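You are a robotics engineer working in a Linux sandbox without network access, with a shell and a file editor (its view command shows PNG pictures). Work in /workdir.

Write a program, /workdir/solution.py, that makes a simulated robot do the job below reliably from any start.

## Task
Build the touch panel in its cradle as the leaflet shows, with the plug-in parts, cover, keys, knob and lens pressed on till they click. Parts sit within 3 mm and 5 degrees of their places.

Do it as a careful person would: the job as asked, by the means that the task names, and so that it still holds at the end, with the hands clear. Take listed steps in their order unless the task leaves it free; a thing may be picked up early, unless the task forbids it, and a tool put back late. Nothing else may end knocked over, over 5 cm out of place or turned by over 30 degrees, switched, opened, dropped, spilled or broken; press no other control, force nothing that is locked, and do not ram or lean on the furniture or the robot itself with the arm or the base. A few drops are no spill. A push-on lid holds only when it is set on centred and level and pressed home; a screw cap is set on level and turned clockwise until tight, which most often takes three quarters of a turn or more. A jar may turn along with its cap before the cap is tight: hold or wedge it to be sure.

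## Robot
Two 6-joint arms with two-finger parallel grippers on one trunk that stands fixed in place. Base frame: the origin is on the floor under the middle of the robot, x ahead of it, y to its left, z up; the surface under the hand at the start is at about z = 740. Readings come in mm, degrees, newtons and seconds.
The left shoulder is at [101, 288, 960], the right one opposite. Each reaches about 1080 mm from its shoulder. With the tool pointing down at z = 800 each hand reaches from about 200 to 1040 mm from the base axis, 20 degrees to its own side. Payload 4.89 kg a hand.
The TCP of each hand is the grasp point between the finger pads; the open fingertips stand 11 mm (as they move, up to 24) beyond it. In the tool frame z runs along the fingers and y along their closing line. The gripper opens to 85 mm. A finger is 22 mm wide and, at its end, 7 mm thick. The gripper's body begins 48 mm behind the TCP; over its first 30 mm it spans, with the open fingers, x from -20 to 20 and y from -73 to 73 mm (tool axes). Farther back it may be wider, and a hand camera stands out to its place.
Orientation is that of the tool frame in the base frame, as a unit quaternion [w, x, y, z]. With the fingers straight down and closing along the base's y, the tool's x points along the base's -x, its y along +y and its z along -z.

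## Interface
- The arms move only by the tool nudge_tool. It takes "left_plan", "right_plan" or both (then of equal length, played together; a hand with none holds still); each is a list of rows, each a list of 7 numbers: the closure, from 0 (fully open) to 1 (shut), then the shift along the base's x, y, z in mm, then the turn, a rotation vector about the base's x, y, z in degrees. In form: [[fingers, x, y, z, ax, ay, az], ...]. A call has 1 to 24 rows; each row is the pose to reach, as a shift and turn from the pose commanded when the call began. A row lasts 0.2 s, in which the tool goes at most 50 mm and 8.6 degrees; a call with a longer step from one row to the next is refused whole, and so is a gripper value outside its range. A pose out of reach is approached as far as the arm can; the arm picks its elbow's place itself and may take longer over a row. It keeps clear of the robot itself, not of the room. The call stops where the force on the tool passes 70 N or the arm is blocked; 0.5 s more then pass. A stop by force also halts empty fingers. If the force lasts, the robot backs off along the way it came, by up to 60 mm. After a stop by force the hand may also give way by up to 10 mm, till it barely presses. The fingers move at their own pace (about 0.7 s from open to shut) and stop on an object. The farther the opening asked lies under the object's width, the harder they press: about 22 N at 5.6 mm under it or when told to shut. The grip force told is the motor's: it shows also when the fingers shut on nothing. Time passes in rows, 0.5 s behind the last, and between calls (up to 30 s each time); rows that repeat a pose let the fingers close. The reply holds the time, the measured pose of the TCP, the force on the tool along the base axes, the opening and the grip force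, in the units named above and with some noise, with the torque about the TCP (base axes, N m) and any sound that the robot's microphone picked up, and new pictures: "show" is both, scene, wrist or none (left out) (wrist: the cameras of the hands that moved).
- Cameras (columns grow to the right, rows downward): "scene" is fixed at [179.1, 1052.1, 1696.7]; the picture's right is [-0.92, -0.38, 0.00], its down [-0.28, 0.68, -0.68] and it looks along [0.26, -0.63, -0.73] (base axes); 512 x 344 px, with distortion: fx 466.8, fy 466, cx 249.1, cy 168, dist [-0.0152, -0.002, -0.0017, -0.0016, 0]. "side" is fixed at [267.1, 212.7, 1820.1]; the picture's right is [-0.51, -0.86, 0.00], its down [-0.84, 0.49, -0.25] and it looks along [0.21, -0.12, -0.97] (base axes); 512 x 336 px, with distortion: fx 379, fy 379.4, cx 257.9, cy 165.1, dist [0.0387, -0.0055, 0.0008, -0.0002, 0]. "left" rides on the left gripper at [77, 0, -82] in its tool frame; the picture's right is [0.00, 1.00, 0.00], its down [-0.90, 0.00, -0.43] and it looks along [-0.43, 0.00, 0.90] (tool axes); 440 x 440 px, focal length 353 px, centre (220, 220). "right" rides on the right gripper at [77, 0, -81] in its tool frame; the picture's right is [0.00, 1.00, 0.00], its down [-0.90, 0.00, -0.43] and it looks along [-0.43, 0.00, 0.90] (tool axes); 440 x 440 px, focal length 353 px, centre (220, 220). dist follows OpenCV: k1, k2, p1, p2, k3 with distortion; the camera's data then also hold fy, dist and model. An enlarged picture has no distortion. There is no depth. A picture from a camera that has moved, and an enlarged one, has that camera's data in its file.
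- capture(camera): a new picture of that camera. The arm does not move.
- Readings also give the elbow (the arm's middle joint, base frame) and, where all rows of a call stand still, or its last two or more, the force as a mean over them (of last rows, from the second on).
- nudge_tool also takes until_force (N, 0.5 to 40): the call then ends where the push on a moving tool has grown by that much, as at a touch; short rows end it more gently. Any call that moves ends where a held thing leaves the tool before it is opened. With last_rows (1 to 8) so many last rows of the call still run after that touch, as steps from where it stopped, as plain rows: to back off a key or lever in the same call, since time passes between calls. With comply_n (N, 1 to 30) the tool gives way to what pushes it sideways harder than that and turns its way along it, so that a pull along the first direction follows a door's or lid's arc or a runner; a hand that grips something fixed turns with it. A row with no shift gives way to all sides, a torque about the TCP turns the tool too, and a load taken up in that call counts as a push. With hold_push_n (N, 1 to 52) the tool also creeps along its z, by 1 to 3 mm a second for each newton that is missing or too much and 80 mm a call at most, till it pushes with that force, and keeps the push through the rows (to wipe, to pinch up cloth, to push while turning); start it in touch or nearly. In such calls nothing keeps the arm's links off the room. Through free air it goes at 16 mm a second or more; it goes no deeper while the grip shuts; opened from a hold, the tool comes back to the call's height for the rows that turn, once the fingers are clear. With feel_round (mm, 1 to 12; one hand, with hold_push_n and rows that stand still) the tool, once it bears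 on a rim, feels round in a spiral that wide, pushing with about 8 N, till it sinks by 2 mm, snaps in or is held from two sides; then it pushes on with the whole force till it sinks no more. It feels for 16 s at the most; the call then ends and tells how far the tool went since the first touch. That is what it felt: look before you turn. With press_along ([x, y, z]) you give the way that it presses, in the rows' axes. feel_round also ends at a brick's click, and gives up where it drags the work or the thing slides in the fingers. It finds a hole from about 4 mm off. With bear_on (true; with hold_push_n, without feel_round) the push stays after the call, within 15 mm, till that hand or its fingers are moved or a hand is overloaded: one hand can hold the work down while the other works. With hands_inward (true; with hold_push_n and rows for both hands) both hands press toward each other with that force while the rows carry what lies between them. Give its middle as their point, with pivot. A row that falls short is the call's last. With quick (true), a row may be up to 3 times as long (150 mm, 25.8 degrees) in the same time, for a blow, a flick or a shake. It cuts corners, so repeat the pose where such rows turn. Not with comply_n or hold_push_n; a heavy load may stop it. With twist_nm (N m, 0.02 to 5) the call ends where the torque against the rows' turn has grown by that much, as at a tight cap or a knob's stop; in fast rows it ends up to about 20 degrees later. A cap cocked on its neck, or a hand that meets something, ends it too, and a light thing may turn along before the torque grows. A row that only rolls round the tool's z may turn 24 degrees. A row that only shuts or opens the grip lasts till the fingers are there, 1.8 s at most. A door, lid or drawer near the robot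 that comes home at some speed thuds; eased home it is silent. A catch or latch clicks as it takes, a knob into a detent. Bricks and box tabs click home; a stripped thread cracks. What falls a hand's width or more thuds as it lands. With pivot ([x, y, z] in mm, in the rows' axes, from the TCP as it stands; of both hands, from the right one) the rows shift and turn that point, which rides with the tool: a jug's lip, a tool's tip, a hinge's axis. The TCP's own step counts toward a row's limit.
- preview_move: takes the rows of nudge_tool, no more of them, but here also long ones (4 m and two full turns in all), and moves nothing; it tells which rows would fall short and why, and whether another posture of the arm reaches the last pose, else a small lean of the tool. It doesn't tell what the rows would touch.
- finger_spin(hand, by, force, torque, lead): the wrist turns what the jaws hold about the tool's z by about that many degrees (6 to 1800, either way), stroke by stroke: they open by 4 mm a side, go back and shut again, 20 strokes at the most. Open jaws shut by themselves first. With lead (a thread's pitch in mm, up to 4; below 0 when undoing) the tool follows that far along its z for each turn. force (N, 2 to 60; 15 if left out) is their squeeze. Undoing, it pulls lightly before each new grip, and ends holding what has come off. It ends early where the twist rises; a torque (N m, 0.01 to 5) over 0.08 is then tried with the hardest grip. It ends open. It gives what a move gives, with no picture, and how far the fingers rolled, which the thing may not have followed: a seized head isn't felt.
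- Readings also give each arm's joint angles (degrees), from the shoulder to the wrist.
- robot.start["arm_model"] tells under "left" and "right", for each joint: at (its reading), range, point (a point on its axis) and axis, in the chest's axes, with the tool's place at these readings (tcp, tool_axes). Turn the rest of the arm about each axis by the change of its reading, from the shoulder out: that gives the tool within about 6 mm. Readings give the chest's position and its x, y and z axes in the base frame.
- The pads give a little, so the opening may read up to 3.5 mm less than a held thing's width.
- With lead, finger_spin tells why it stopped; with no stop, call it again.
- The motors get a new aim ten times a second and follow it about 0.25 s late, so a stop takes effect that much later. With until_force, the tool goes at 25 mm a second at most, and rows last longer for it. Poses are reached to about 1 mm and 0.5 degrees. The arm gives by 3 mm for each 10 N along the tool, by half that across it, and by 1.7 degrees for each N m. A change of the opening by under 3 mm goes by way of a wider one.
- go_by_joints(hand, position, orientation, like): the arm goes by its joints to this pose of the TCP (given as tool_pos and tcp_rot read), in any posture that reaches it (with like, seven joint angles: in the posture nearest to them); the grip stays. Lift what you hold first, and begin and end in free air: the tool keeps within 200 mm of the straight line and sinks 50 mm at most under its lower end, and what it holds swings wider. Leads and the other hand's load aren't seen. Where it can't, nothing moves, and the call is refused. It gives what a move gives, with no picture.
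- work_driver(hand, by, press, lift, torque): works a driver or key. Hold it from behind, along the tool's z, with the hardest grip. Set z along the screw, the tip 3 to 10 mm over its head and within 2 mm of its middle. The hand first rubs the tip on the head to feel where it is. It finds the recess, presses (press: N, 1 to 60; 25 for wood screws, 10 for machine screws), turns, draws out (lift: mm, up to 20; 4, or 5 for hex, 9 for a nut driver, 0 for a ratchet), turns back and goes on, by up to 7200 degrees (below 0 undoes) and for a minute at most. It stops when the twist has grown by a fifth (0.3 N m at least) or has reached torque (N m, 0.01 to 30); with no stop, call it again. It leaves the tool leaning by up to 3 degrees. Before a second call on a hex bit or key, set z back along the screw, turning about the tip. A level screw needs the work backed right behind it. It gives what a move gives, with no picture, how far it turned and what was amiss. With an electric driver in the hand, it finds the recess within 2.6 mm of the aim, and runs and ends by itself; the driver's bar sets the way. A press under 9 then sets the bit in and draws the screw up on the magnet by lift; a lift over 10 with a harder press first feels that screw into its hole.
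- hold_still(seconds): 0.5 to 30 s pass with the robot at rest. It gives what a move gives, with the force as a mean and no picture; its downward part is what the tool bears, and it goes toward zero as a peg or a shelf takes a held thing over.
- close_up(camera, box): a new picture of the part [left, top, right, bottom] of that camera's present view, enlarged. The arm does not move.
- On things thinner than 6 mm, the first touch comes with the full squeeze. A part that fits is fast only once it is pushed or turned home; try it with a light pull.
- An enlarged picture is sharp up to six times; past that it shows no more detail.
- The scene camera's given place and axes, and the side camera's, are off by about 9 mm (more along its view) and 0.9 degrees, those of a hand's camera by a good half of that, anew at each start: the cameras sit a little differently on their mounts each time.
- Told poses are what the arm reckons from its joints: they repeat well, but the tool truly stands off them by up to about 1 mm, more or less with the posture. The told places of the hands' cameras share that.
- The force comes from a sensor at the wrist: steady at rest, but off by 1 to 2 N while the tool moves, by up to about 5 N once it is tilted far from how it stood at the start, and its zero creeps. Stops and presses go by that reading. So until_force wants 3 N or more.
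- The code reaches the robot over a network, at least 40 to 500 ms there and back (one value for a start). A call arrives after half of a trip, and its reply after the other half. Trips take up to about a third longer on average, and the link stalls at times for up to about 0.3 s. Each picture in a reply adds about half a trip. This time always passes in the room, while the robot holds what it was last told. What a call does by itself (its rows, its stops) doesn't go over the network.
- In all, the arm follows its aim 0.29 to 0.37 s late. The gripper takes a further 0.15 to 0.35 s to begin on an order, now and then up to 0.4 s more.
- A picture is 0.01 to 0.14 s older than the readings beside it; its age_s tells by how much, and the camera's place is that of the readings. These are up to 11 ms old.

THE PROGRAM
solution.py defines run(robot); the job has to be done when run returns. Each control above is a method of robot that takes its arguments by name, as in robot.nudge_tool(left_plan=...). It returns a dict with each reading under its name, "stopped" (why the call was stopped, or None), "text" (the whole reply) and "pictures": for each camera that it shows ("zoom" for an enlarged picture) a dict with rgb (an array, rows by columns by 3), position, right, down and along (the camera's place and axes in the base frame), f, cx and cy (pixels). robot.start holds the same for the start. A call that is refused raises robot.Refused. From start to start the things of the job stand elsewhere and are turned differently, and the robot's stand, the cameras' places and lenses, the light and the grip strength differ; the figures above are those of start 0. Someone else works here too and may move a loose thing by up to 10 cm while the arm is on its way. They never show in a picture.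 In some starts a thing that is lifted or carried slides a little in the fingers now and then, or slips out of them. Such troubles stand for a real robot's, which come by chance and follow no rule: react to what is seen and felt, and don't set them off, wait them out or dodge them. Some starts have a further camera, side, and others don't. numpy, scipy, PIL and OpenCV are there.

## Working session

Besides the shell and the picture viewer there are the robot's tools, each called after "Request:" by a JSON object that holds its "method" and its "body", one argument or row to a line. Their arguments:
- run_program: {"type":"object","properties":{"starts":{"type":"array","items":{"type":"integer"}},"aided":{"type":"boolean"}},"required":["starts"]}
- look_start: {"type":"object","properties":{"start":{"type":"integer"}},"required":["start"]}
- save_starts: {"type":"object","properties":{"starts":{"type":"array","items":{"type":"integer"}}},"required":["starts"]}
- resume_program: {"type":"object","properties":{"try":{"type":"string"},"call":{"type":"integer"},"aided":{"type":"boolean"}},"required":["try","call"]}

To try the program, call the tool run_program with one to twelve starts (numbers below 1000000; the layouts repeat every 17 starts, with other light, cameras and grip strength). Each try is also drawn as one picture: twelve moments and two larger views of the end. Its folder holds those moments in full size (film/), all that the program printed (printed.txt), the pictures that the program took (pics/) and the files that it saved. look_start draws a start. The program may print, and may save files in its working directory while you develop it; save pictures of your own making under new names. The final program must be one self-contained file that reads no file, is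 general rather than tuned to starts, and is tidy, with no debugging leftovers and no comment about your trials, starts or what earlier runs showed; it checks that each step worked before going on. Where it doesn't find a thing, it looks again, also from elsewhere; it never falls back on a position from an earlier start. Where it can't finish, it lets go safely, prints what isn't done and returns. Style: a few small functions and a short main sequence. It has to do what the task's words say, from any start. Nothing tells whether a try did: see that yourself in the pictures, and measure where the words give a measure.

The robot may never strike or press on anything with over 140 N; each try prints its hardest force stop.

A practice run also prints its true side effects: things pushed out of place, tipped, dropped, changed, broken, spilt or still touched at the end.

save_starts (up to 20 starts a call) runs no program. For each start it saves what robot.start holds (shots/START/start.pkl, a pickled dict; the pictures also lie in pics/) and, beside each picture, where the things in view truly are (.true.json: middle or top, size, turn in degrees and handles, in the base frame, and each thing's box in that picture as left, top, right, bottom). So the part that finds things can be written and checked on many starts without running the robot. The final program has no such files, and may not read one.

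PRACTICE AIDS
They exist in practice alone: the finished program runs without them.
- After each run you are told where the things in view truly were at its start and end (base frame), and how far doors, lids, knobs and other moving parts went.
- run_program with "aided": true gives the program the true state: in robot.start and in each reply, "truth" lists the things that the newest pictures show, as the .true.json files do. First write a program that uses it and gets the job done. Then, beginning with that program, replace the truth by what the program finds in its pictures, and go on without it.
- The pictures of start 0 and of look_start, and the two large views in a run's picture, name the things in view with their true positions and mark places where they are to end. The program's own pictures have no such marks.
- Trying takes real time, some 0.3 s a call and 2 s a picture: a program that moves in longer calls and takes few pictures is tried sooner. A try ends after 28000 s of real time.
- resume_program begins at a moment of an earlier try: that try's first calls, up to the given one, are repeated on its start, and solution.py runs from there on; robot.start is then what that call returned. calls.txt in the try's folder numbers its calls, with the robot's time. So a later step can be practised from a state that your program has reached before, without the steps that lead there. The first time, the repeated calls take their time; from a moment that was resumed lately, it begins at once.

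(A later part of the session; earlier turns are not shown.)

```bash
cd /workdir && cat src/c_vision.py src/d_hand.py
```

```text
# ---------------------------------------------------------------- pictures

BENCH_TINT = np.array([-0.19, 0.15])    # log R/G and log B/G of the bench mat in white light
HUES = {"red": (-22, 30, 0.4), "orange": (-60, -20, 0.35), "amber": (-82, -46, 0.45),
        "yellow": (-105, -70, 0.45), "green": (-170, -120, 0.28), "blue": (98, 130, 0.4),
        "teal": (158, 230, 0.1), "bench": (122, 162, 0.14)}     # hue from, to; least saturation


def log_colours(rgb):
    return np.log(cv2.GaussianBlur(rgb.astype(np.float32), (0, 0), 1.0) + 8)


def tint_of(logs):
    return logs[..., [0, 2]] - logs[..., [1]]


def bench_colour(logs, guess=None):
    """The mat's log colour among these pixels: it is the wide bluish area."""
    logs = logs.reshape(-1, 3)[::7]
    if guess is None:
        guess = logs[np.argsort(logs[:, 2] - logs[:, 0])[int(0.8 * len(logs))]]
    for reach in (0.1, 0.07, 0.07):
        near = norm(tint_of(logs - guess)) < reach
        if near.mean() > 0.1:
            guess = np.median(logs[near], 0)
    return guess


class View:
    """A picture of a hand's camera."""

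    def __init__(self, hand, picture):
        self.hand, self.hand_at, self.fingers = hand, hand.at, fingers(hand.opening)
        self.rgb, self.f = np.asarray(picture["rgb"]), picture["f"]
        self.centre = np.array([picture["cx"], picture["cy"]]) - 0.5
        self.size = np.array(self.rgb.shape[1::-1])
        axes = np.column_stack([picture[k] for k in ("right", "down", "along")])
        self.told = pose(*picture["position"], *Rotation.from_matrix(axes).as_rotvec(degrees=True))

    @property
    def camera(self):
        return self.told @ self.hand.mount

    def project(self, points):
        q = apply(inv(self.camera), points)
        return q[..., :2] / np.maximum(q[..., 2:], 1.0) * self.f + self.centre

    def on_level(self, pixels, z):
        """The points at height z that these pixels show."""
        rays = np.c_[(pixels - self.centre) / self.f, np.ones(len(pixels))] @ self.camera[:3, :3].T
        return self.camera[:3, 3] + rays * (z - self.camera[2, 3]) / rays[:, 2:]

    def scale(self, T):
        """Pixels to the mm at the pose T."""
        return self.f / (inv(self.camera) @ T)[2, 3]

    def sample(self, image, points):
        """Values of an image where the points show; zero outside the picture."""
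        uv = self.project(points).astype(np.float32)
        grid = uv.reshape(len(uv), -1, 2)
        return cv2.remap(image.astype(np.float32), grid, None, cv2.INTER_LINEAR).reshape(uv.shape[:-1])

    def silhouette(self, shape, T, grow=0):
        mask = np.zeros(self.rgb.shape[:2], np.uint8)
        for vertices in shape.vertices:
            corners = self.project(apply(T, vertices)).round().astype(np.int32)
            cv2.fillConvexPoly(mask, cv2.convexHull(corners), 1)
        return cv2.dilate(mask, np.ones((2 * grow + 1,) * 2, np.uint8)) > 0

    @cached_property
    def tones(self):
        return cv2.GaussianBlur(np.sqrt(self.rgb.astype(np.float32) * 255), (0, 0), 0.8)

    @cached_property
    def grain(self):
        return np.percentile(norm(np.diff(self.tones, axis=0)), 40)

    @cached_property
    def contrast(self):
        """How clear an edge each pixel lies on, 0 to 1, for eight directions of its normal."""
        dx, dy = (cv2.Sobel(self.tones, -1, *order) / 8 for order in ((1, 0), (0, 1)))
        slopes = np.array([norm(dx * np.cos(a) + dy * np.sin(a)) for a in np.arange(8) * np.pi / 8])
        slopes = np.maximum(slopes - 1.5 * np.median(slopes), 0).astype(np.float32)
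        return slopes / (slopes + 6)

    @cached_property
    def colours(self):
        """A mask for each colour name, balanced on the bench mat."""
        logs = log_colours(self.rgb)
        logs -= bench_colour(logs, self.hand.mat)
        tint, light = tint_of(logs) + BENCH_TINT, logs.mean(-1)
        strength, hue = norm(tint), np.degrees(np.arctan2(tint[..., 1], tint[..., 0]))
        masks = {name: ((hue - low) % 360 < high - low) & (strength > least)
                 for name, (low, high, least) in HUES.items()}
        neutral = (strength < 0.14) | (light < -0.85) & (strength < 0.3)
        masks["bench"] &= ~masks["blue"] & ~neutral
        masks.update(neutral=neutral, white=neutral & (light > -0.2), grey=neutral & (light < 0.15),
                     black=neutral & (light < -0.3), tinted=neutral | masks["teal"])
        masks["blue or black"] = masks["blue"] | masks["black"]
        clear = ~self.silhouette(self.fingers, self.hand_at, 6)
        return {name: mask & clear for name, mask in masks.items()}

    def edges(self, shape, T, others=()):
        """The edge points of a shape at T that show: index, pixel and normal in the picture."""
        eye = self.camera[:3, 3]
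        index = shape.edges_from(apply(inv(T), eye))
        points = apply(T, shape.points[index])
        pixels = self.project(points)
        shown = ((pixels > 3) & (pixels < self.size - 4)).all(1)
        for other, at in ((self.fingers, self.hand_at), *others):
            shown &= ~other.hides(apply(inv(at), points), apply(inv(at), eye))
        along = unit(self.project(points + 0.1 * shape.tangents[index] @ T[:3, :3].T) - pixels)
        return index[shown], pixels[shown], (along[:, ::-1] * (1, -1))[shown]

    def edge_offsets(self, pixels, normals, reach):
        """How far along each normal the picture has an edge, in pixels; nan for none."""
        if not len(pixels):
            return np.zeros(0)
        steps = np.arange(-np.ceil(reach) - 1, np.ceil(reach) + 1.1, 0.5)
        lines = pixels[:, None] + steps[:, None] * normals[:, None]
        sideways = (normals[:, ::-1] * (1, -1))[:, None]
        tones = np.mean([cv2.remap(self.tones, (lines + k * sideways).astype(np.float32), None,
                                   cv2.INTER_CUBIC, borderMode=cv2.BORDER_REPLICATE)
                         for k in (-2, -1, 0, 1, 2)], 0)
        slope = norm(tones[:, 2:] - tones[:, :-2])
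        before, here, after = slope[:, :-2], slope[:, 1:-1], slope[:, 2:]
        peaks = (here >= before) & (here > after) & (here > 2 + 2 * self.grain)
        merit = peaks * np.sqrt(here) * np.exp(-1.5 * (steps[2:-2] / reach) ** 2)
        places = steps[2:-2] + 0.25 * (before - after) / np.minimum(before - 2 * here + after, -1e-6)
        return np.where(peaks.any(1), places[np.arange(len(places)), merit.argmax(1)], np.nan)


# ---------------------------------------------------------------- fitting shapes to pictures

def edge_equations(shape, view, T, reach, others=()):
    """Edge points, how a shift of each shows in the picture, its misfit and its weight."""
    index, pixels, normals = view.edges(shape, T, others)
    reach = max(2.0, reach * view.scale(T))
    offsets = view.edge_offsets(pixels, normals, reach)
    ok = np.isfinite(offsets)
    points, normals, offsets = apply(T, shape.points[index[ok]]), normals[ok], offsets[ok]
    q = apply(inv(view.camera), points)
    slopes = np.c_[normals, -(normals * q[:, :2]).sum(1) / q[:, 2]] @ view.camera[:3, :3].T
    weights = 4 / (1 + (3 * offsets / reach) ** 2)
    return points, slopes, offsets * q[:, 2] / view.f, weights


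def twist_rows(points, slopes, frame):
    """The same slopes for a shift and a turn in the given frame."""
    slopes = slopes @ frame[:3, :3]
    return np.c_[slopes, np.radians(np.cross(apply(inv(frame), points), slopes))]


def improved(x, rows, misfits, weights, spread):
    """One Gauss-Newton step; spread tells how far x is expected to lie from zero."""
    prior = 1 / np.maximum(spread, 1e-3) ** 2
    normal = rows.T @ (rows * weights[:, None]) + np.diag(prior)
    return x + np.linalg.solve(normal, rows.T @ (weights * misfits) - prior * x)


def fit(shape, views, T, spread, frame=None, others=(), reaches=(2, 1.5, 1, 0.7, 0.5, 0.5)):
    """The pose near T that lays the shape's edges on those in the views."""
    frame = T if frame is None else frame
    local, x = inv(frame) @ T, np.zeros(6)
    for reach in reaches:
        equations = [edge_equations(shape, v, frame @ pose(*x) @ local, reach, others) for v in views]
        points, slopes, misfits, weights = map(np.concatenate, zip(*equations))
        x = improved(x, twist_rows(points, slopes, frame @ pose(*x[:3])), misfits, weights, spread)
    return frame @ pose(*x) @ local


def snap(shape, view, T, span, frame=None):
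    """Coarse to fine search for the best edge match, within span along the frame's axes."""
    frame, span = T if frame is None else frame, np.array(span, float)
    count = {1: 15, 2: 15, 3: 11, 4: 7}.get(np.count_nonzero(span), 5)
    for _ in range(3):
        index, _, normals = view.edges(shape, T)
        if len(index) < 12:
            break
        few = slice(None, None, 1 + len(index) // 250)
        points = apply(inv(frame) @ T, shape.points[index[few]])
        channel = np.round(np.arctan2(normals[few, 1], normals[few, 0]) * 8 / np.pi).astype(int) % 8
        grid = np.array(list(product(*[np.linspace(-s, s, count if s else 1) for s in span])))
        turns = Rotation.from_rotvec(grid[:, 3:], degrees=True).as_matrix()
        moved = points @ turns.transpose(0, 2, 1) + grid[:, None, :3]
        uv = view.project(apply(frame, moved)).round().astype(int).clip(0, view.size - 1)
        slack = span[:3].max() / (count - 1) * view.scale(T)
        kernel = np.ones((2 * int(slack * 0.7) + 1,) * 2, np.uint8)
        maps = np.array([cv2.GaussianBlur(cv2.dilate(m, kernel), (0, 0), 0.4 + slack / 3)
                         for m in view.contrast])
        merit = maps[channel, uv[..., 1], uv[..., 0]].mean(1) - 0.002 * norm(grid / (span + 1e-9))
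        best = frame @ pose(*grid[merit.argmax()])
        T, frame, span = best @ inv(frame) @ T, best, span * 2.4 / (count - 1)
    return T


def support(shape, view, T, others=()):
    """The share of a shape's edge points that the picture bears out."""
    _, pixels, normals = view.edges(shape, T, others)
    slack = max(1.0, 0.35 * view.scale(T))
    offsets = view.edge_offsets(pixels, normals, 1.5 * slack)
    return (np.abs(offsets) < slack).sum() / max(len(offsets), 30)


def likeness(kind, view, T):
    """How well a part at T explains the picture, by its edges and its colour; 0 to 1."""
    inside = view.silhouette(kind.shape, T)
    gap = 1 + int(view.scale(T))
    band = view.silhouette(kind.shape, T, 3 * gap) & ~view.silhouette(kind.shape, T, gap)
    share, spill = ((view.colours[kind.colour] & m).sum() / max(m.sum(), 1) for m in (inside, band))
    shown = len(view.edges(kind.shape, T)[0])
    whole = len(kind.shape.edges_from(apply(inv(T), view.camera[:3, 3])))
    return support(kind.shape, view, T) * min(1, share / 0.65) * (1 - spill / 2) * min(1, shown / whole / 0.8)


def footprint_kernel(corners, cell):
    """Weights that reward a colour inside a footprint and count it against all round."""
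    half = int(norm(corners).max() / cell) + 7
    inside = np.zeros((2 * half + 1,) * 2, np.uint8)
    cv2.fillConvexPoly(inside, cv2.convexHull((corners / cell + half).round().astype(np.int32)), 1)
    distance = cv2.distanceTransform(1 - inside, cv2.DIST_L2, 3)
    band = (distance > 1.5) & (distance < 4.5)
    return np.float32(inside / inside.sum()), np.float32(band / band.sum())


def blobs(kind, view, level, count):
    """Rough poses where a patch of the part's colour and size lies on the bench."""
    cell = np.min(kind.size) / (10 if kind.small else 22)
    z = level + kind.height * 0.6
    seen = view.on_level(view.size * np.array([[0, 0], [1, 0], [0, 0.85], [1, 0.85]]), z)
    xs, ys = (np.arange(seen[:, i].min(), seen[:, i].max(), cell) for i in (0, 1))
    grid = np.stack(np.broadcast_arrays(xs[None], ys[:, None], z), -1)
    colour, bench = (view.sample(view.colours[name], grid) for name in (kind.colour, "bench"))
    yaws = np.arange(0, min(kind.symmetry, 180), 15 if kind.small else 6)
    merits = []
    for yaw in yaws:
        inside, band = footprint_kernel(apply(pose(az=yaw), outline(kind.size, 0))[:, :2], cell)
        filled, spilt, free = (cv2.filter2D(m, -1, k, borderType=cv2.BORDER_CONSTANT)
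                               for m, k in ((colour, inside), (colour, band), (bench, band)))
        merits.append((filled - 0.7 * spilt) * np.minimum(1, free / 0.4))
    merit, turn, found = np.max(merits, 0), np.argmax(merits, 0), []
    while len(found) < count and merit.max() > 0.35:
        row, column = np.unravel_index(merit.argmax(), merit.shape)
        found.append(pose(xs[column], ys[row], level, az=yaws[turn[row, column]]))
        cv2.circle(merit, (int(column), int(row)), int(1.2 * kind.radius / cell), 0, -1)
    return found


def sightings(kind, view, level, count=3):
    """Where parts of this kind may lie in the view, as (likeness, pose), the best first."""
    found = []
    for rough in blobs(kind, view, level, count):
        slack = 4 if kind.small else 14
        turn = 0 if np.isscalar(kind.size) else 45 if kind.small else 8
        tries = []
        for flip in range(0, int(kind.symmetry), 90 if kind.small else 180):
            T = snap(kind.shape, view, rough @ pose(az=flip), (slack, slack, 0, 0, 0, turn))
            T = fit(kind.shape, [view], T, (3, 3, 0 if kind.small else 3, 0, 0, turn))
            tries.append((likeness(kind, view, T), T))
        found.append(max(tries, key=lambda s: s[0]))
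    return sorted(found, key=lambda s: -s[0])
# ---------------------------------------------------------------- the arms
# A hand's frame is its tool's, turned so that z points up; its camera looks along x.

TOOL_TO_HAND = np.diag([-1.0, 1.0, -1.0, 1.0])
FULL_OPENING = 85.0
ARM_OFFSET = 133.0          # how far the wrist stands beside the plane of its arm
ARM_REACH = (200.0, 855.0)  # of the upright hand, from the arm's first axis


class Setback(Exception):
    """Something didn't work out; the step may be tried again."""


@dataclass
class Load:
    kind: Kind
    held: np.ndarray        # the part's pose in the hand
    width: float            # between the fingers

    def fills(self, opening):
        return max(0.7, self.width - 4.5) < opening < self.width + 3


class Hand:
    def __init__(self, robot, name):
        self.robot, self.name, self.side = robot, name, 1 if name == "left" else -1
        start = robot.start
        first_axis = np.array(start["arm_model"][name]["point"][0]) @ np.array(start["chest axes"])
        self.base = (first_axis + start["chest position"])[:2]
        self.mount = np.eye(4)          # how the camera truly sits, from where it is told to be
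        self.mat = self.cradle = None   # the bench's colour and the cradle's pose, as this hand finds them
        self.load, self.clicks = None, 0
        self.read(start)
        self.aim, self.closure = self.at, 0.0
        self.first_view = View(self, start["pictures"].get(name) or self.picture())

    def read(self, reply):
        w, x, y, z = reply[self.name + "_tcp_rot"]
        turn = Rotation.from_quat([x, y, z, w]).as_rotvec(degrees=True)
        self.at = pose(*reply[self.name + "_tool_pos"], *turn) @ TOOL_TO_HAND
        self.opening = reply[self.name + "_grip_width"]
        heard = " ".join(line for line in reply["text"].splitlines() if line.startswith("heard"))
        self.clicks += heard.count("snap") + heard.count("click") - heard.count("pop")

    def distance(self, T):
        return norm(T[:2, 3] - self.base)

    def shortfall(self, T):
        return abs(self.distance(T) - np.clip(self.distance(T), *ARM_REACH))

    def heading(self, T):
        """The hand's yaw at T that leaves the wrist in the middle of its range."""
        dx, dy = T[:2, 3] - self.base
        beside = np.arcsin(min(1, ARM_OFFSET / np.hypot(dx, dy)))
        return np.degrees(np.arctan2(dy, dx) + self.side * beside)

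    def route(self, A, goals, pace, turn_pace):
        """Poses along straight legs through the goals, turning the way the wrist can."""
        def numbers(T):
            yaw = self.heading(T) + wrap(yaw_of(T) - self.heading(T))
            return np.r_[step_between(pose(az=yaw), T), yaw]

        poses = []
        for a, b in zip(map(numbers, (A, *goals)), map(numbers, goals)):
            count = int(max(norm((b - a)[:3]) / pace, norm((b - a)[3:]) / turn_pace)) + 1
            poses += [pose(*q[:6]) @ pose(az=q[6]) for q in np.linspace(a, b, count + 1)[1:]]
        return poses

    def plan(self, poses):
        return {self.name + "_plan": [[self.closure, *step_between(self.aim, T).tolist()] for T in poses]}

    def can_go(self, *goals):
        try:
            reply = self.robot.preview_move(**self.plan(self.route(self.aim, goals, 500, 80)))
        except self.robot.Refused:
            return False
        return "fall short" not in reply["text"]

    def move(self, *goals, pace=45, opening=None, rest=0, **options):
        """Goes through the goals; returns why the robot stopped, or None."""
        if opening is not None:
            self.closure = float(np.clip(1 - opening / FULL_OPENING, 0, 1))
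        poses, stopped = self.route(self.aim, goals, pace, 8) + [goals[-1]] * rest, None
        while poses and not stopped:
            rows, poses = poses[:21], poses[21:]
            reply = self.robot.nudge_tool(**self.plan(rows), **options)
            self.read(reply)
            short = norm(step_between(self.at, rows[-1])) > 3.5
            stopped = reply["stopped"] or ("fell short" if short else None)
            self.aim = self.at if stopped else rows[-1]
            if self.load and not self.load.fills(self.opening):
                raise Setback("it slipped in the fingers")
        return stopped

    def go(self, *goals, **options):
        """A move through free air."""
        stopped = self.move(*goals, **options)
        if stopped == "fell short":
            stopped = self.move(goals[-1], **options)
        if stopped:
            raise Setback(f"the {self.name} hand didn't get there ({stopped})")

    def settle(self, goal, within=0.4):
        """Corrects the aim until the hand truly stands at the goal."""
        for _ in range(4):
            error = step_between(self.at, goal)
            if max(norm(error[:2]), abs(error[2]) / 3, norm(error[3:])) < within:
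                break
            self.go(stepped(self.aim, error), pace=5, rest=1)

    def set_opening(self, opening):
        self.go(self.aim, opening=opening, rest=2)

    def push_down(self, depth, force, pace=2.0):
        """Sinks by depth at most, till the push has grown by force; tells if it has."""
        start = self.aim
        stopped = self.move(raised(start, -depth), pace=pace, until_force=force)
        if stopped:
            self.aim = raised(start, self.at[2, 3] - start[2, 3])
        return bool(stopped)

    def picture(self):
        return self.robot.capture(camera=self.name)["pictures"][self.name]

    def look(self, T=None, radius=None):
        """A new view, enlarged on the ball of that radius round T if one is given."""
        if T is not None:
            whole = self.first_view
            as_then = whole.hand_at @ inv(self.at) @ T
            half = max(radius * whole.scale(as_then), whole.size[0] / 12)
            if half < 0.47 * whole.size.min():
                middle = whole.project(as_then[:3, 3]).clip(half, whole.size - half)
                box = np.r_[middle - half, middle - half].astype(int) + (0, 0, int(2 * half), int(2 * half))
                return View(self, self.robot.close_up(camera=self.name, box=box.tolist())["pictures"]["zoom"])
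        return View(self, self.picture())

    def view_from_above(self, T, height, radius=None, yaw=None, slant=12):
        """Takes the open hand to where its camera sees T from that height, and looks."""
        yaw = yaw_of(self.aim) if yaw is None else yaw
        ahead = 77 - height * np.tan(np.radians(slant))
        for nearer, turn in product((0, 50, 100), (0, 45, -45, 90, -90, 135, -135, 180)):
            x, y = T[:2, 3] + nearer * unit(self.base + (400, 0) - T[:2, 3])
            goal = pose(x, y, T[2, 3] + height - 82, az=yaw + turn) @ pose(ahead)
            if self.shortfall(goal) < 20 and self.can_go(goal):
                self.go(goal, opening=FULL_OPENING, rest=2)
                return self.look(T if radius else None, radius)
        raise Setback(f"the {self.name} hand can't look at {T[:2, 3].round()}")
```

```bash
cd /workdir && cat src/e_job.py
```

```text
# ---------------------------------------------------------------- the bench

BENCH_Z = 740.0
TRAVEL = 135.0              # height of an empty hand over the bench between places


def feel_cradle(hand, cradle):
    """The cradle's pose, with its height found by a touch of the fingertips."""
    place = min((cradle @ pose(*c * (50, 25)) for c in CORNERS), key=hand.distance)
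    over = pose(*place[:2, 3], BENCH_Z + TRAVEL, az=yaw_of(hand.aim))
    hand.go(over, raised(over, 52 - TRAVEL), opening=20, rest=2)
    if not hand.push_down(32, 4, 1.5):
        raise Setback("the cradle wasn't felt")
    level = hand.at[2, 3] - tip_reach(hand.opening) - CRADLE.height
    hand.go(over)
    return pose(*cradle[:2, 3], level, az=yaw_of(cradle))


def calibrate(hand, cradle):
    """Finds how the hand's camera truly sits, and where the cradle is for this hand."""
    views = [hand.view_from_above(raised(cradle, 10), height, None, hand.heading(cradle) + turn, slant)
             for turn, height, slant in ((0, 330, 15), (0, 210, 28), (-70, 230, 10), (-140, 260, 25),
                                         (70, 280, 30), (140, 220, 15))]
    cradle = snap(CRADLE.shape, views[0], cradle, (15, 15, 10, 0, 0, 3))
    seen = [snap(CRADLE.shape, v, cradle, (18, 18, 6, 0, 0, 2)) for v in views]
    seen = [fit(CRADLE.shape, [v], T, (5, 5, 5, 1, 1, 1)) for v, T in zip(views, seen)]
    good = [(v, T) for v, T in zip(views, seen) if support(CRADLE.shape, v, T) > 0.5]
    if len(good) < 4:
        raise Setback("the cradle doesn't show clearly")
    cradle = feel_cradle(hand, cradle)
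    rough, before, x = cradle, hand.mount, np.zeros(12)
    for reach in (None, None, None, 2, 1.5, 1, 1, 0.7, 0.7):
        rows, misfits, weights = [], [], []
        for view, T in good:
            if reach:
                points, slopes, misfit, weight = edge_equations(CRADLE.shape, view, cradle, reach)
            else:
                corners = np.repeat(outline(CRADLE.size, 10), 3, 0)
                points, slopes, weight = apply(cradle, corners), np.tile(np.eye(3), (4, 1)), np.ones(12)
                misfit = ((apply(view.camera @ inv(view.told @ before) @ T, corners) - points) * slopes).sum(1)
            rows.append(np.c_[twist_rows(points, slopes, cradle), -twist_rows(points, slopes, view.camera)])
            misfits.append(misfit)
            weights.append(weight)
        x = improved(x, *map(np.concatenate, (rows, misfits, weights)),
                     (20, 20, 0, 0.03, 0.03, 3, 8, 8, 8, 1, 1, 1))
        cradle, hand.mount = rough @ pose(*x[:6]), before @ pose(*x[6:])
    hand.cradle = cradle
    log('calib', hand.name, x.round(2), cradle[:3, 3].round(2), [round(support(CRADLE.shape, v, cradle), 2) for v in views])


class Bench:
    """Both hands and what they have seen."""

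    def __init__(self, robot):
        self.hands = [Hand(robot, "left"), Hand(robot, "right")]
        self.hand = self.hands[0]           # the one at work
        self.views, self.surveys = [], 0
        self.leads = {}                     # for each kind, where to look for it
        self.built = {CRADLE: np.eye(4)}    # poses of the parts put in, from the cradle
        self.done = []                      # the steps
        self.bumps = []                     # hand poses that something was in the way of
        self.vacant = None                  # where the part in hand lay on the bench

    def take(self, hand):
        """Gets the other hand out of this one's way."""
        for other in self.hands:
            if other is not hand:
                self.park(other)
        self.hand = hand
        return hand

    def park(self, hand):
        parked = pose(*hand.base + (330, hand.side * 270), BENCH_Z + 320, az=hand.side * 30)
        if norm(step_between(hand.aim, parked)) > 10:
            hand.go(parked)

    def host(self, step):
        return self.hand.cradle @ self.built[step.host]

    def survey(self):
        """Pictures the whole bench from above, each time from other places."""
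        dx, dy = ((0, 0), (100, 130), (-50, -110))[self.surveys % 3]
        self.views, self.leads, self.surveys = [], {}, self.surveys + 1
        for hand, columns in zip(self.hands[::-1], ((-450, -170), (670, 390, 110))):
            self.take(hand)
            stops = [(590, y) for y in columns] + [(330, y) for y in columns[::-1]]
            views = []
            for x, y in stops:
                hand.move(pose(x + dx, y + dy, BENCH_Z + 320), opening=FULL_OPENING, rest=1)
                views.append(hand.look())
            hand.mat = bench_colour(np.array([log_colours(v.rgb[:280]) for v in views]), hand.mat)
            self.views += views

    def candidates(self, kind):
        if kind not in self.leads:
            self.leads[kind] = likely_places(kind, self.views)
        return self.leads[kind]

    def missing_clicks(self, steps):
        return sum(step.kind.clicks for step in steps) - sum(hand.clicks for hand in self.hands)


def apart(A, B):
    return norm(A[:2, 3] - B[:2, 3])


def in_cradle(hand, T, margin=0):
    return (np.abs((inv(hand.cradle) @ T)[:2, 3]) < np.array(CRADLE.size) / 2 + margin).all()


def likely_places(kind, views):
    """Where the views show something like this kind of part, as (likeness, pose), the best first."""
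    count = {SPACER: 7, RELAY: 3}.get(kind, 2)
    places = []
    for merit, T in sorted((s for v in views for s in sightings(kind, v, BENCH_Z, count)), key=lambda s: -s[0]):
        if merit > 0.3 and all(apart(T, U) > 15 for _, U in places):
            places.append((merit, T))
    log('leads', kind.name, [(round(m, 2), T[:2, 3].round().tolist()) for m, T in places[:7]])
    return places


def find_cradle(bench):
    bench.survey()
    if not bench.candidates(CRADLE):
        raise Setback("it isn't in sight")
    cradle = bench.candidates(CRADLE)[0][1]
    label = np.array([(x, -71, 10) for x in range(-18, 19)])
    cradle = max((cradle, cradle @ pose(az=180)), key=lambda T: sum(
        v.sample(v.colours["white"], apply(T, label)).sum() for v in bench.views))
    for hand in bench.hands:
        calibrate(bench.take(hand), cradle)
        cradle = hand.cradle


# ---------------------------------------------------------------- finding a part

def middle(kind, T):
    return T @ pose(z=kind.height / 2)


def fit_pane(hand, kind, T, views):
    """The pose of a display or glass, which may lie aslant on its rest."""
    hand.go(hand.aim @ pose(-60, 0, -30), rest=2)
    views.append(hand.look(T, kind.radius + 45))
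    tries = []
    for ax, ay in product((-10, 0, 10), (-7, 0, 7)):
        U = pose(*T[:2, 3], hand.cradle[2, 3] + 5, az=yaw_of(T)) @ pose(ax=ax, ay=ay)
        U = snap(kind.shape, views[0], U, (4, 4, 6, 0, 0, 3))
        U = fit(kind.shape, views, U, (5, 5, 5, 8, 8, 5), reaches=(3, 2, 2, 1.5, 1, 1, 0.7, 0.5))
        tries.append((np.mean([likeness(kind, v, U) for v in views]), U))
    log('pane', [round(m, 2) for m, _ in tries], show(max(tries, key=lambda s: s[0])[1]))
    return max(tries, key=lambda s: s[0])


def inspect(hand, kind, rough):
    """Looks closely where a part should lie; returns its likeness, its pose and the views."""
    level = hand.cradle[2, 3]
    height, radius, slant = (220, 70, 12) if kind.small else (270, kind.radius + 45, 18)
    views = [hand.view_from_above(pose(*rough[:2, 3], level + kind.height / 2), height, radius, slant=slant)]
    found = [s for s in sightings(kind, views[0], level) if not in_cradle(hand, s[1], -5)]
    log('inspect', kind.name, [(round(m, 2), T[:2, 3].round(1).tolist()) for m, T in found])
    merit, T = max(found, key=lambda s: s[0] - apart(s[1], rough) / 400, default=(0, None))
    if kind in (DISPLAY, GLASS) and merit > 0.25:
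        merit, T = fit_pane(hand, kind, T, views)
    return merit, T, views


def find(bench, step):
    """A loose part for this step, seen from close by: its pose and the views of it."""
    kind, target = step.kind, bench.host(step) @ step.seat
    for least in (0.65, 0.55, 0.5):
        leads, tried = bench.candidates(kind), []
        leads.sort(key=lambda s: 0.15 * all(h.shortfall(s[1]) + h.shortfall(target) for h in bench.hands) - s[0])
        while leads and len(tried) < 8:
            promise, rough = leads.pop(0)
            if in_cradle(bench.hand, rough, -5) and promise < 1 or any(apart(rough, U) < 15 for U in tried):
                continue
            tried.append(rough)
            hand = bench.take(min(bench.hands, key=lambda h: (
                h.shortfall(rough), max(h.distance(rough), h.distance(target)))))
            merit, T, views = inspect(hand, kind, rough)
            if merit > least:
                return T, views
            if promise > 0.65:
                wide = hand.view_from_above(pose(*rough[:2, 3], BENCH_Z), 380, slant=22)
                leads[:] = sorted(leads + likely_places(kind, [wide]), key=lambda s: -s[0])
        bench.survey()
    raise Setback("it isn't in sight")


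# ---------------------------------------------------------------- picking up and carrying

def hand_on(T, grip, flip):
    """The hand's pose when it holds a part at T by this grip."""
    x, y, tips, yaw, width = grip
    return T @ pose(x, y, tips + tip_reach(width), az=yaw + flip)


def crowding(kind, T, at, opening, views):
    """How much of the fingers and the camera would stand where no view shows free room."""
    tip = -tip_reach(opening)
    probes = [(x, side * (opening / 2 + y), tip + z, weight) for side in (-1, 1)
              for xs, y, z, weight in (((-11, -5, 0, 5, 11), 2, 0, 1), ((-11, -5, 0, 5, 11), 7, 0, 1),
                                       ((-8, 0, 8), 13, 6, 1), ((-15, 15), 4, 0, 0.3),
                                       ((-13, -5, 5, 13), 18, 6, 0.2), ((-17, 0, 17), 31, 38, 0.3))
              for x in xs] + [(-100, y, 75, 0.5) for y in (-20, 0, 20)]
    probes = np.array(probes)
    points = apply(at, probes[:, :3])
    free = np.max([v.sample(v.colours["bench"] | v.silhouette(kind.shape, T, 2), points) for v in views], 0)
    return ((1 - free) * probes[:, 3]).sum()


def at_travel(hand, T):
    return raised(T, BENCH_Z + TRAVEL - T[2, 3])


def choose_grasp(bench, kind, T, views, places):
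    """The freest grasp that the arm can take to one of the places: hand's pose, load and place."""
    hand, options = bench.hand, []
    for turn, (rank, grip), flip in product(np.arange(0, 360, kind.symmetry), enumerate(kind.grips),
                                            (0,) if kind.small else (0, 180)):
        part, width = T @ pose(az=turn), grip[4]
        at = hand_on(part, grip, flip)
        tips = apply(at, outline((22, width + 14), -tip_reach(width)))
        at = raised(at, max(0, hand.cradle[2, 3] + 0.6 - tips[:, 2].min()))
        cost = crowding(kind, T, at, width + 10, views + bench.views) + 0.2 * rank
        cost += 6 * sum(apart(at, B) < 5 and abs(wrap(yaw_of(at) - yaw_of(B), 180)) < 20 for B in bench.bumps)
        for place in places:
            there = place @ inv(part) @ at
            twists = np.abs([wrap(yaw_of(H) - hand.heading(H)) for H in (at, there)])
            effort = ((twists / 150) ** 2).sum() + abs(wrap(yaw_of(at) - yaw_of(there))) / 400
            if twists.max() < 168 and hand.shortfall(there) < 25:
                options.append((cost + effort, at, there, Load(kind, inv(at) @ part, width), place))
    for cost, at, there, load, place in sorted(options, key=lambda o: o[0])[:25]:
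        if hand.can_go(at_travel(hand, at), at, at_travel(hand, at), at_travel(hand, there), there):
            log('grasp', hand.name, round(cost, 2), show(at), show(there), load.width)
            return at, load, place
    return None


def pick(bench, at, load):
    """Grips the part with the hand at that pose, if it still lies there."""
    hand, kind, T = bench.hand, load.kind, at @ load.held
    hover = raised(at, 45)
    hand.go(at_travel(hand, at), hover, opening=load.width + 10, rest=2)
    hand.settle(hover, 0.8)
    view = hand.look(middle(kind, T), kind.radius + 12)
    seen = fit(kind.shape, [view], T, (1, 1, 0.2, 0, 0, 0 if np.isscalar(kind.size) else 1))
    log('hover', step_between(T, seen).round(2), round(support(kind.shape, view, seen), 2), round(likeness(kind, view, seen), 2))
    if support(kind.shape, view, seen) < 0.45 or apart(T, seen) > 2.5:
        raise Setback("it doesn't lie there any more")
    if hand.push_down(hand.at[2, 3] - at[2, 3], 4, 4):
        log('BUMP', step_between(hand.at, at).round(1))
        bench.bumps.append(at)
        hand.go(raised(hand.aim, 1.0))
        if hand.at[2, 3] - at[2, 3] > 2.5 + len(bench.bumps):
            raise Setback("something is in the way of the fingers")
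    hand.set_opening(load.width - 12)
    log('gripped', hand.opening, load.width, step_between(hand.at, at).round(2))
    if not load.fills(hand.opening):
        raise Setback("the fingers didn't close on it")
    x, _, z = (inv(hand.at) @ at)[:3, 3]
    hand.load, bench.vacant = Load(kind, pose(x, 0, z) @ load.held, hand.opening), T


def see_held(hand):
    """Looks how the part sits in the fingers now; returns the view."""
    kind, expected = hand.load.kind, hand.at @ hand.load.held
    view = hand.look(middle(kind, expected), 30 if kind.small else 200)
    pinch = hand.at @ pose(z=5 - tip_reach(hand.opening))
    spread = (3, 1, 3, 1, 6, 0 if np.isscalar(kind.size) else 1)
    tries = [fit(kind.shape, [view], T, spread, pinch, reaches=(1.5, 1, 1, 0.7, 0.5, 0.3, 0.3))
             for T in (expected, snap(kind.shape, view, expected, (6, 0, 6, 0, 12, 0), pinch))]
    log('held', [((step_between(hand.load.held, inv(hand.at) @ T)).round(2).tolist(), round(support(kind.shape, view, T), 2)) for T in tries])
    keep(what='held', kind=kind.name, held=hand.load.held)
    hand.load.held = inv(hand.at) @ max(tries, key=lambda T: support(kind.shape, view, T))
    return view


def carry(bench, place):
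    """Lifts the part just clear of all that stands on the bench, and takes it over the place."""
    hand = bench.hand
    clear = hand.cradle[2, 3] + (85 if COVER in bench.built else 70 if hand.load.kind.small else 78)
    lift = clear - (hand.at @ hand.load.held)[2, 3]
    hand.go(raised(hand.aim, min(lift, 12)), pace=6)
    hand.go(raised(hand.aim, max(lift - 12, 0)), pace=20)
    see_held(hand)
    hand.go(raised(place, clear - place[2, 3]) @ inv(hand.load.held), pace=22, rest=1)
    see_held(hand)


def release(hand):
    """Opens the fingers a little and rises clear."""
    hand.load = None
    hand.set_opening(hand.opening + 7)
    hand.go(raised(hand.aim, 15), pace=8)
    hand.go(raised(hand.aim, max(0, BENCH_Z + TRAVEL - hand.aim[2, 3])))


def set_down(bench, place):
    hand = bench.hand
    carry(bench, place)
    hand.go(raised(place @ inv(hand.load.held), 30), pace=20)
    hand.push_down(36, 4, 3)
    bench.candidates(hand.load.kind).insert(0, (2, place))
    release(hand)


def free_place(bench, kind):
    """A bare patch of the bench that both hands reach."""
    hand = bench.hand
    between = pose(hand.cradle[0, 3] - 130, 0, hand.cradle[2, 3])
    view = hand.view_from_above(between, 380, slant=22)
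    ring = np.concatenate([outline(2 * r, 0) for r in np.linspace(3, kind.radius + 35, 12)])
    places = [between @ pose(x, y) for x, y in product(range(-150, 151, 10), repeat=2)]
    bare = view.sample(view.colours["bench"], np.array([apply(P, ring) for P in places])).mean(1)
    merit = bare - [max(max(h.distance(P) for h in bench.hands), 600) / 1e4 for P in places]
    if bare[merit.argmax()] < 0.9:
        raise Setback("there is no room to hand it over")
    return places[merit.argmax()]


# ---------------------------------------------------------------- putting in

def press_home(hand, step, goal):
    """Lowers the part onto its seat; tells if it went all the way, and clicked if it should."""
    clicks = hand.clicks
    if step.entry > 12 and hand.push_down(step.entry - 4, 5, 2.5):
        log('stuck', step_between(goal, hand.at).round(2))
    for force in (5, 8, 12, 18) if step.kind.clicks else (5, 8):
        hand.push_down(hand.at[2, 3] - goal[2, 3] + 4 + force / 2, force, 1.0)
        gap = hand.at[2, 3] - goal[2, 3]
        log('down', force, step_between(goal, hand.at).round(2), hand.clicks - clicks)
        if gap < 4 and (hand.clicks > clicks or not step.kind.clicks):
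            return True
        if force >= 8 and gap > 3:
            break
    return False


def put_in(bench, step, place):
    """Lines the part up with its seat in one picture and lowers it, again if it catches."""
    hand, host = bench.hand, bench.host(step)
    carry(bench, place)
    for nudge in ((0, 0), (0, 0), (1.2, 0), (-1.2, 0), (0, 1.2), (0, -1.2)):
        hand.go(raised(place @ inv(hand.load.held), step.entry + 7), pace=12, rest=2)
        view = see_held(hand)
        others = [(step.kind.shape, hand.at @ hand.load.held)]
        seen = fit(step.host.shape, [view], host, (0.7, 0.7, 0.1, 0, 0, 0.1), place, others, (1.5, 1, 0.7, 0.5, 0.3))
        log('host', step_between(place, seen @ inv(host) @ place).round(2), round(support(step.host.shape, view, seen, others), 2), len(view.edges(step.host.shape, seen, others)[0]))
        goal = seen @ inv(host) @ place @ inv(hand.load.held) @ pose(*nudge)
        hand.settle(raised(goal, step.entry + 3))
        log('settled', step_between(goal, hand.at).round(2))
        if press_home(hand, step, goal):
            return release(hand)
    raise Setback("it doesn't go into its seat")


def seen_in_place(bench, step):
    """Looks at the seat, from several sides if need be; tells if the part sits right."""
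    hand, kind, target = bench.hand, step.kind, bench.host(step) @ step.seat
    turn = 0 if np.isscalar(kind.size) else 2
    for side in (0, 70, -140):
        view = hand.view_from_above(middle(kind, target), 200 if kind.small else 260, kind.radius + 12,
                                    yaw_of(hand.aim) + side, 20)
        T = fit(kind.shape, [view], target, (2, 2, 2, 1, 1, turn))
        off = step_between(target, T)
        log('CHECK', kind.name, off.round(2), round(support(kind.shape, view, T), 2), round(likeness(kind, view, T), 2))
        keep(what='check', kind=kind.name, target=target)
        if support(kind.shape, view, T) > 0.5 and norm(off[:2]) < 2 and abs(off[2]) < 3 and norm(off[3:]) < 2.5:
            bench.built[kind] = inv(hand.cradle) @ fit(kind.shape, [view], target, (2, 2, 0, 0, 0, turn))
            return True
    return False


def secure(bench, steps):
    """Presses the parts again, if one was heard to come loose, till it clicks back."""
    hand = bench.hand
    closed = steps[-1].host is COVER or steps[-1].kind is COVER
    exposed = [s for s in steps if s.kind.clicks and (s.host is not BOARD) == closed]
    for lift, step in product((0, 4), sorted(exposed[::-1], key=lambda s: s.kind is not COVER)):
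        if bench.missing_clicks(steps) <= 0:
            return
        log('SECURE', step.kind.name, lift)
        grip = step.kind.grips[0]
        at = min((hand_on(bench.host(step) @ step.seat, grip, flip) for flip in (0, 180)),
                 key=lambda H: abs(wrap(yaw_of(H) - hand.heading(H))))
        hand.go(at_travel(hand, at), raised(at, 16), opening=grip[4] + 8, rest=2)
        hand.settle(raised(at, 16))
        hand.push_down(14, 4, 3)
        hand.set_opening(grip[4] - 12)
        hand.go(raised(hand.aim, lift), pace=1)
        press_home(hand, step, raised(at, 2))
        release(hand)
    if bench.missing_clicks(steps) > 0:
        raise Setback("something came loose and doesn't click back")


# ---------------------------------------------------------------- the job

def build(bench, step):
    """Finds a part, brings it to its seat (by way of the other hand if need be) and checks it."""
    kind = step.kind
    T, views = find(bench, step)
    bench.candidates(kind).insert(0, (2, T))
    spins = range(0, 360, max(int(kind.symmetry), 180 if step.host is COVER else 90))
    grasp = choose_grasp(bench, kind, T, views, [bench.host(step) @ step.seat @ pose(az=a) for a in spins])
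    direct = grasp is not None
    if not direct:
        place = free_place(bench, kind)
        grasp = choose_grasp(bench, kind, T, views, [place @ pose(az=yaw_of(T) + a) for a in (0, 90, 180, 270)])
    if grasp is None:
        raise Setback("no grasp of it is in reach")
    at, load, place = grasp
    pick(bench, at, load)
    bench.leads[kind] = [s for s in bench.leads[kind] if apart(s[1], T) > 15]
    if not direct:
        set_down(bench, place)
        raise Setback("handed over")
    put_in(bench, step, place)
    if not seen_in_place(bench, step) and not kind.clicks:
        raise Setback("it doesn't sit right")
    if kind.clicks:
        secure(bench, bench.done + [step])


def let_go(bench):
    """Puts back what the hand still holds, and leaves it open and clear."""
    hand = bench.hand
    try:
        if hand.load:
            hand.go(hand.aim, rest=3)
            set_down(bench, bench.vacant)
    except Setback:
        if hand.load:
            log('LOST', hand.load.kind.name, show(hand.at @ hand.load.held), hand.opening)
            bench.candidates(hand.load.kind).insert(0, (2, hand.at @ hand.load.held))
    release(hand)


def persist(bench, name, action, *arguments):
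    """Tries an action again after each setback; tells if it worked in the end."""
    for _ in range(4):
        try:
            action(bench, *arguments)
            return True
        except (Setback, bench.hand.robot.Refused) as setback:
            log('SETBACK', name, setback)
            let_go(bench)
            if "in sight" in str(setback): return False
    return False


def run(robot):
    bench = Bench(robot)
    if persist(bench, CRADLE.name, find_cradle):
        for step in STEPS:
            log('=====', step.kind.name)
            bench.bumps = []
            if not persist(bench, step.kind.name, build, step):
                break
            bench.done.append(step)
    for hand in bench.hands:
        bench.park(hand)
    left = [step.kind.name for step in STEPS if step not in bench.done]
    log('RESULT', len(left), left[:1], bench.missing_clicks(bench.done))
    print("Not done: " + ", ".join(left) if left else "The touch panel is built.")
```

```bash
cd /workdir && cat src/z_dev.py dev/rv.py dev/ctx.sh dev/cf.sh; ls; ls runs | tail -30; ls runs/010_start0 | head -30
```

```text
import time as _time, traceback as _tb, pickle as _pk
np.set_printoptions(suppress=True, linewidth=200, legacy='1.25')
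_S = dict(n=0, t=0.0, views={})
_E = []
def log(*a):
    print(f"[{_S['n']} {_S['t']:.0f}s]", *a, flush=True)
    if a[0] in ('SETBACK', 'LOST', 'SECURE', 'RESULT', 'real'): _E.append(f"[{_S['n']}] " + ' '.join(map(str, a))[:90])
def show(T): return f"({T[0,3]:.1f} {T[1,3]:.1f} {T[2,3]:.1f} yaw {yaw_of(T):.1f} tilt {tilt_of(T):.1f})"
class _Spy:
    def __init__(s, robot): s._r = robot; s.start = robot.start; s.Refused = robot.Refused; s.f = open('calls_full.txt', 'w')
    def __getattr__(s, name):
        def call(**k):
            r = getattr(s._r, name)(**k); _S['n'] += 1; _S['t'] = r.get('t', _S['t'])
            h = 'left' if 'left_plan' in k else 'right'
            extra = [l for l in r['text'].split('\n') if not l.startswith(('left_', 'right_', 'chest', 't:', 'left joints', 'right joints', 'stops so far'))]
            last = np.round(k[h + '_plan'][-1], 2).tolist() if h + '_plan' in k else ''
            print(_S['n'], _S['t'], name, h if last else '', len(k.get(h + '_plan', [])), last, {a: b for a, b in k.items() if 'plan' not in a}, '->', *([r.get(h + x) for x in ('_tool_pos', '_force', '_grip_width', '_gripper_force')] if 't' in r else []), extra, file=s.f, flush=True)
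            for l in extra:
                if name == 'nudge_tool' and 'as much as was asked' not in l: log('   >>', l[:150])
            return r
        return call
_init = View.__init__
def _vinit(self, hand, picture):
    _init(self, hand, picture); self.n = _S['n']
    _S['views'][_S['n']] = dict(hand=hand.name, at=hand.at, opening=hand.opening, mount=hand.mount, mat=hand.mat, cradle=hand.cradle, position=picture['position'], f=picture['f'])
View.__init__ = _vinit
def keep(**k): _S['views'].setdefault('keep', []).append(dict(n=_S['n'], **k))
_run = run
def run(robot):
    t0 = _time.time()
    try: _run(_Spy(robot))
    except Exception: print(_tb.format_exc()); log('RESULT', 'CRASH', _tb.format_exc().split('\n')[-2])
    _pk.dump(_S['views'], open('meta.pkl', 'wb'))
    log('real', round(_time.time() - t0), 'cpu', round(_time.process_time()))
    print(' ' * 2100 + '\n'.join(_E[-12:]))
"""offline access to the views of a run, by call number"""
import glob,sys,time,pickle,json
sys.path.insert(0,'/workdir/dev')
for f in('a_geom','b_parts','c_vision','d_hand','e_job'): exec(compile(open(f'/workdir/src/{f}.py').read(),f,'exec'))
import cam as C
np.set_printoptions(suppress=True, linewidth=200, legacy='1.25')
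def log(*a): pass
def keep(**k): pass
def show(T): return f"({T[0,3]:.1f} {T[1,3]:.1f} {T[2,3]:.1f} yaw {yaw_of(T):.1f} tilt {tilt_of(T):.1f})"
KINDS={k.name:k for k in [CRADLE]+[s.kind for s in STEPS]}
class FH: pass
class Run:
    def __init__(s,name):
        s.name=name;s.dir=f'/workdir/runs/{name}';s.m=pickle.load(open(s.dir+'/meta.pkl','rb'));s.keep=s.m.pop('keep',[])
        fs=sorted((f for f in glob.glob(s.dir+'/pics/*.png') if '/000_' not in f),key=lambda f:int(f.split('/')[-1].split('_')[0]))
        s.ns=[n for n in s.m if n];assert len(fs)==len(s.ns),(len(fs),len(s.ns));s.f=dict(zip(s.ns,fs))
    def view(s,n):
        m=s.m[n];h=FH();h.__dict__.update(m);h.load=None;h.name=m['hand'];v=View(h,C.load(s.f[n]));v.n=n;return v
    def between(s,a,b): return [n for n in s.ns if a<=n<=b]
def overlay(v,shape,T,im=None,col=(255,0,0),others=()):
    im=v.rgb.copy() if im is None else im
    for u,w in v.edges(shape,T,others)[1].round().astype(int): im[w:w+2,u:u+2]=col
    return im
if __name__=='__main__':
    ims=[];lab=[];cols=int(sys.argv[1]);size=int(sys.argv[2])
    for a in sys.argv[3:]:
        if 'start' in a: r=Run(a);continue
        lo,hi=(a.split('-')*2)[:2]
        for n in r.between(int(lo),int(hi)): ims.append(cv2.resize(r.view(n).rgb,(size,size),interpolation=cv2.INTER_AREA));lab.append(f'{r.name[9:]}:{n}')
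    C.sheet(ims,cols,'/workdir/view/s.png',lab)
#!/bin/bash
# ctx.sh RUN from to : printed lines and calls between call numbers
awk -v a=$2 -v b=$3 '{n=substr($1,2)+0; if(substr($1,1,1)=="[" && $2 ~ /s\]$/ && n>=a && n<=b) print}' /workdir/runs/$1/printed.txt | cut -c1-${4:-190}
#!/bin/bash
sed -n "$2,$3p" /workdir/runs/$1/calls_full.txt | sed 's/the force on the tool changed by as much as was asked.*/TOUCH/; s/nudge_tool //' | cut -c1-${4:-200}
build.sh
dev
pics
runs
shots
solution.py
src
start0
view
002_start13
003_start13
004_start7
005_start7
006_start0
006_start1
006_start2
006_start3
006_start4
006_start5
006_start6
006_start8
006_start9
007_start12
007_start7
008_start7
009_start7
010_start0
010_start1
010_start10
010_start11
010_start12
010_start2
010_start3
010_start4
010_start5
010_start6
010_start8
010_start9
calls.txt
calls_full.txt
film
film.png
meta.pkl
pics
printed.txt
solution.py
```

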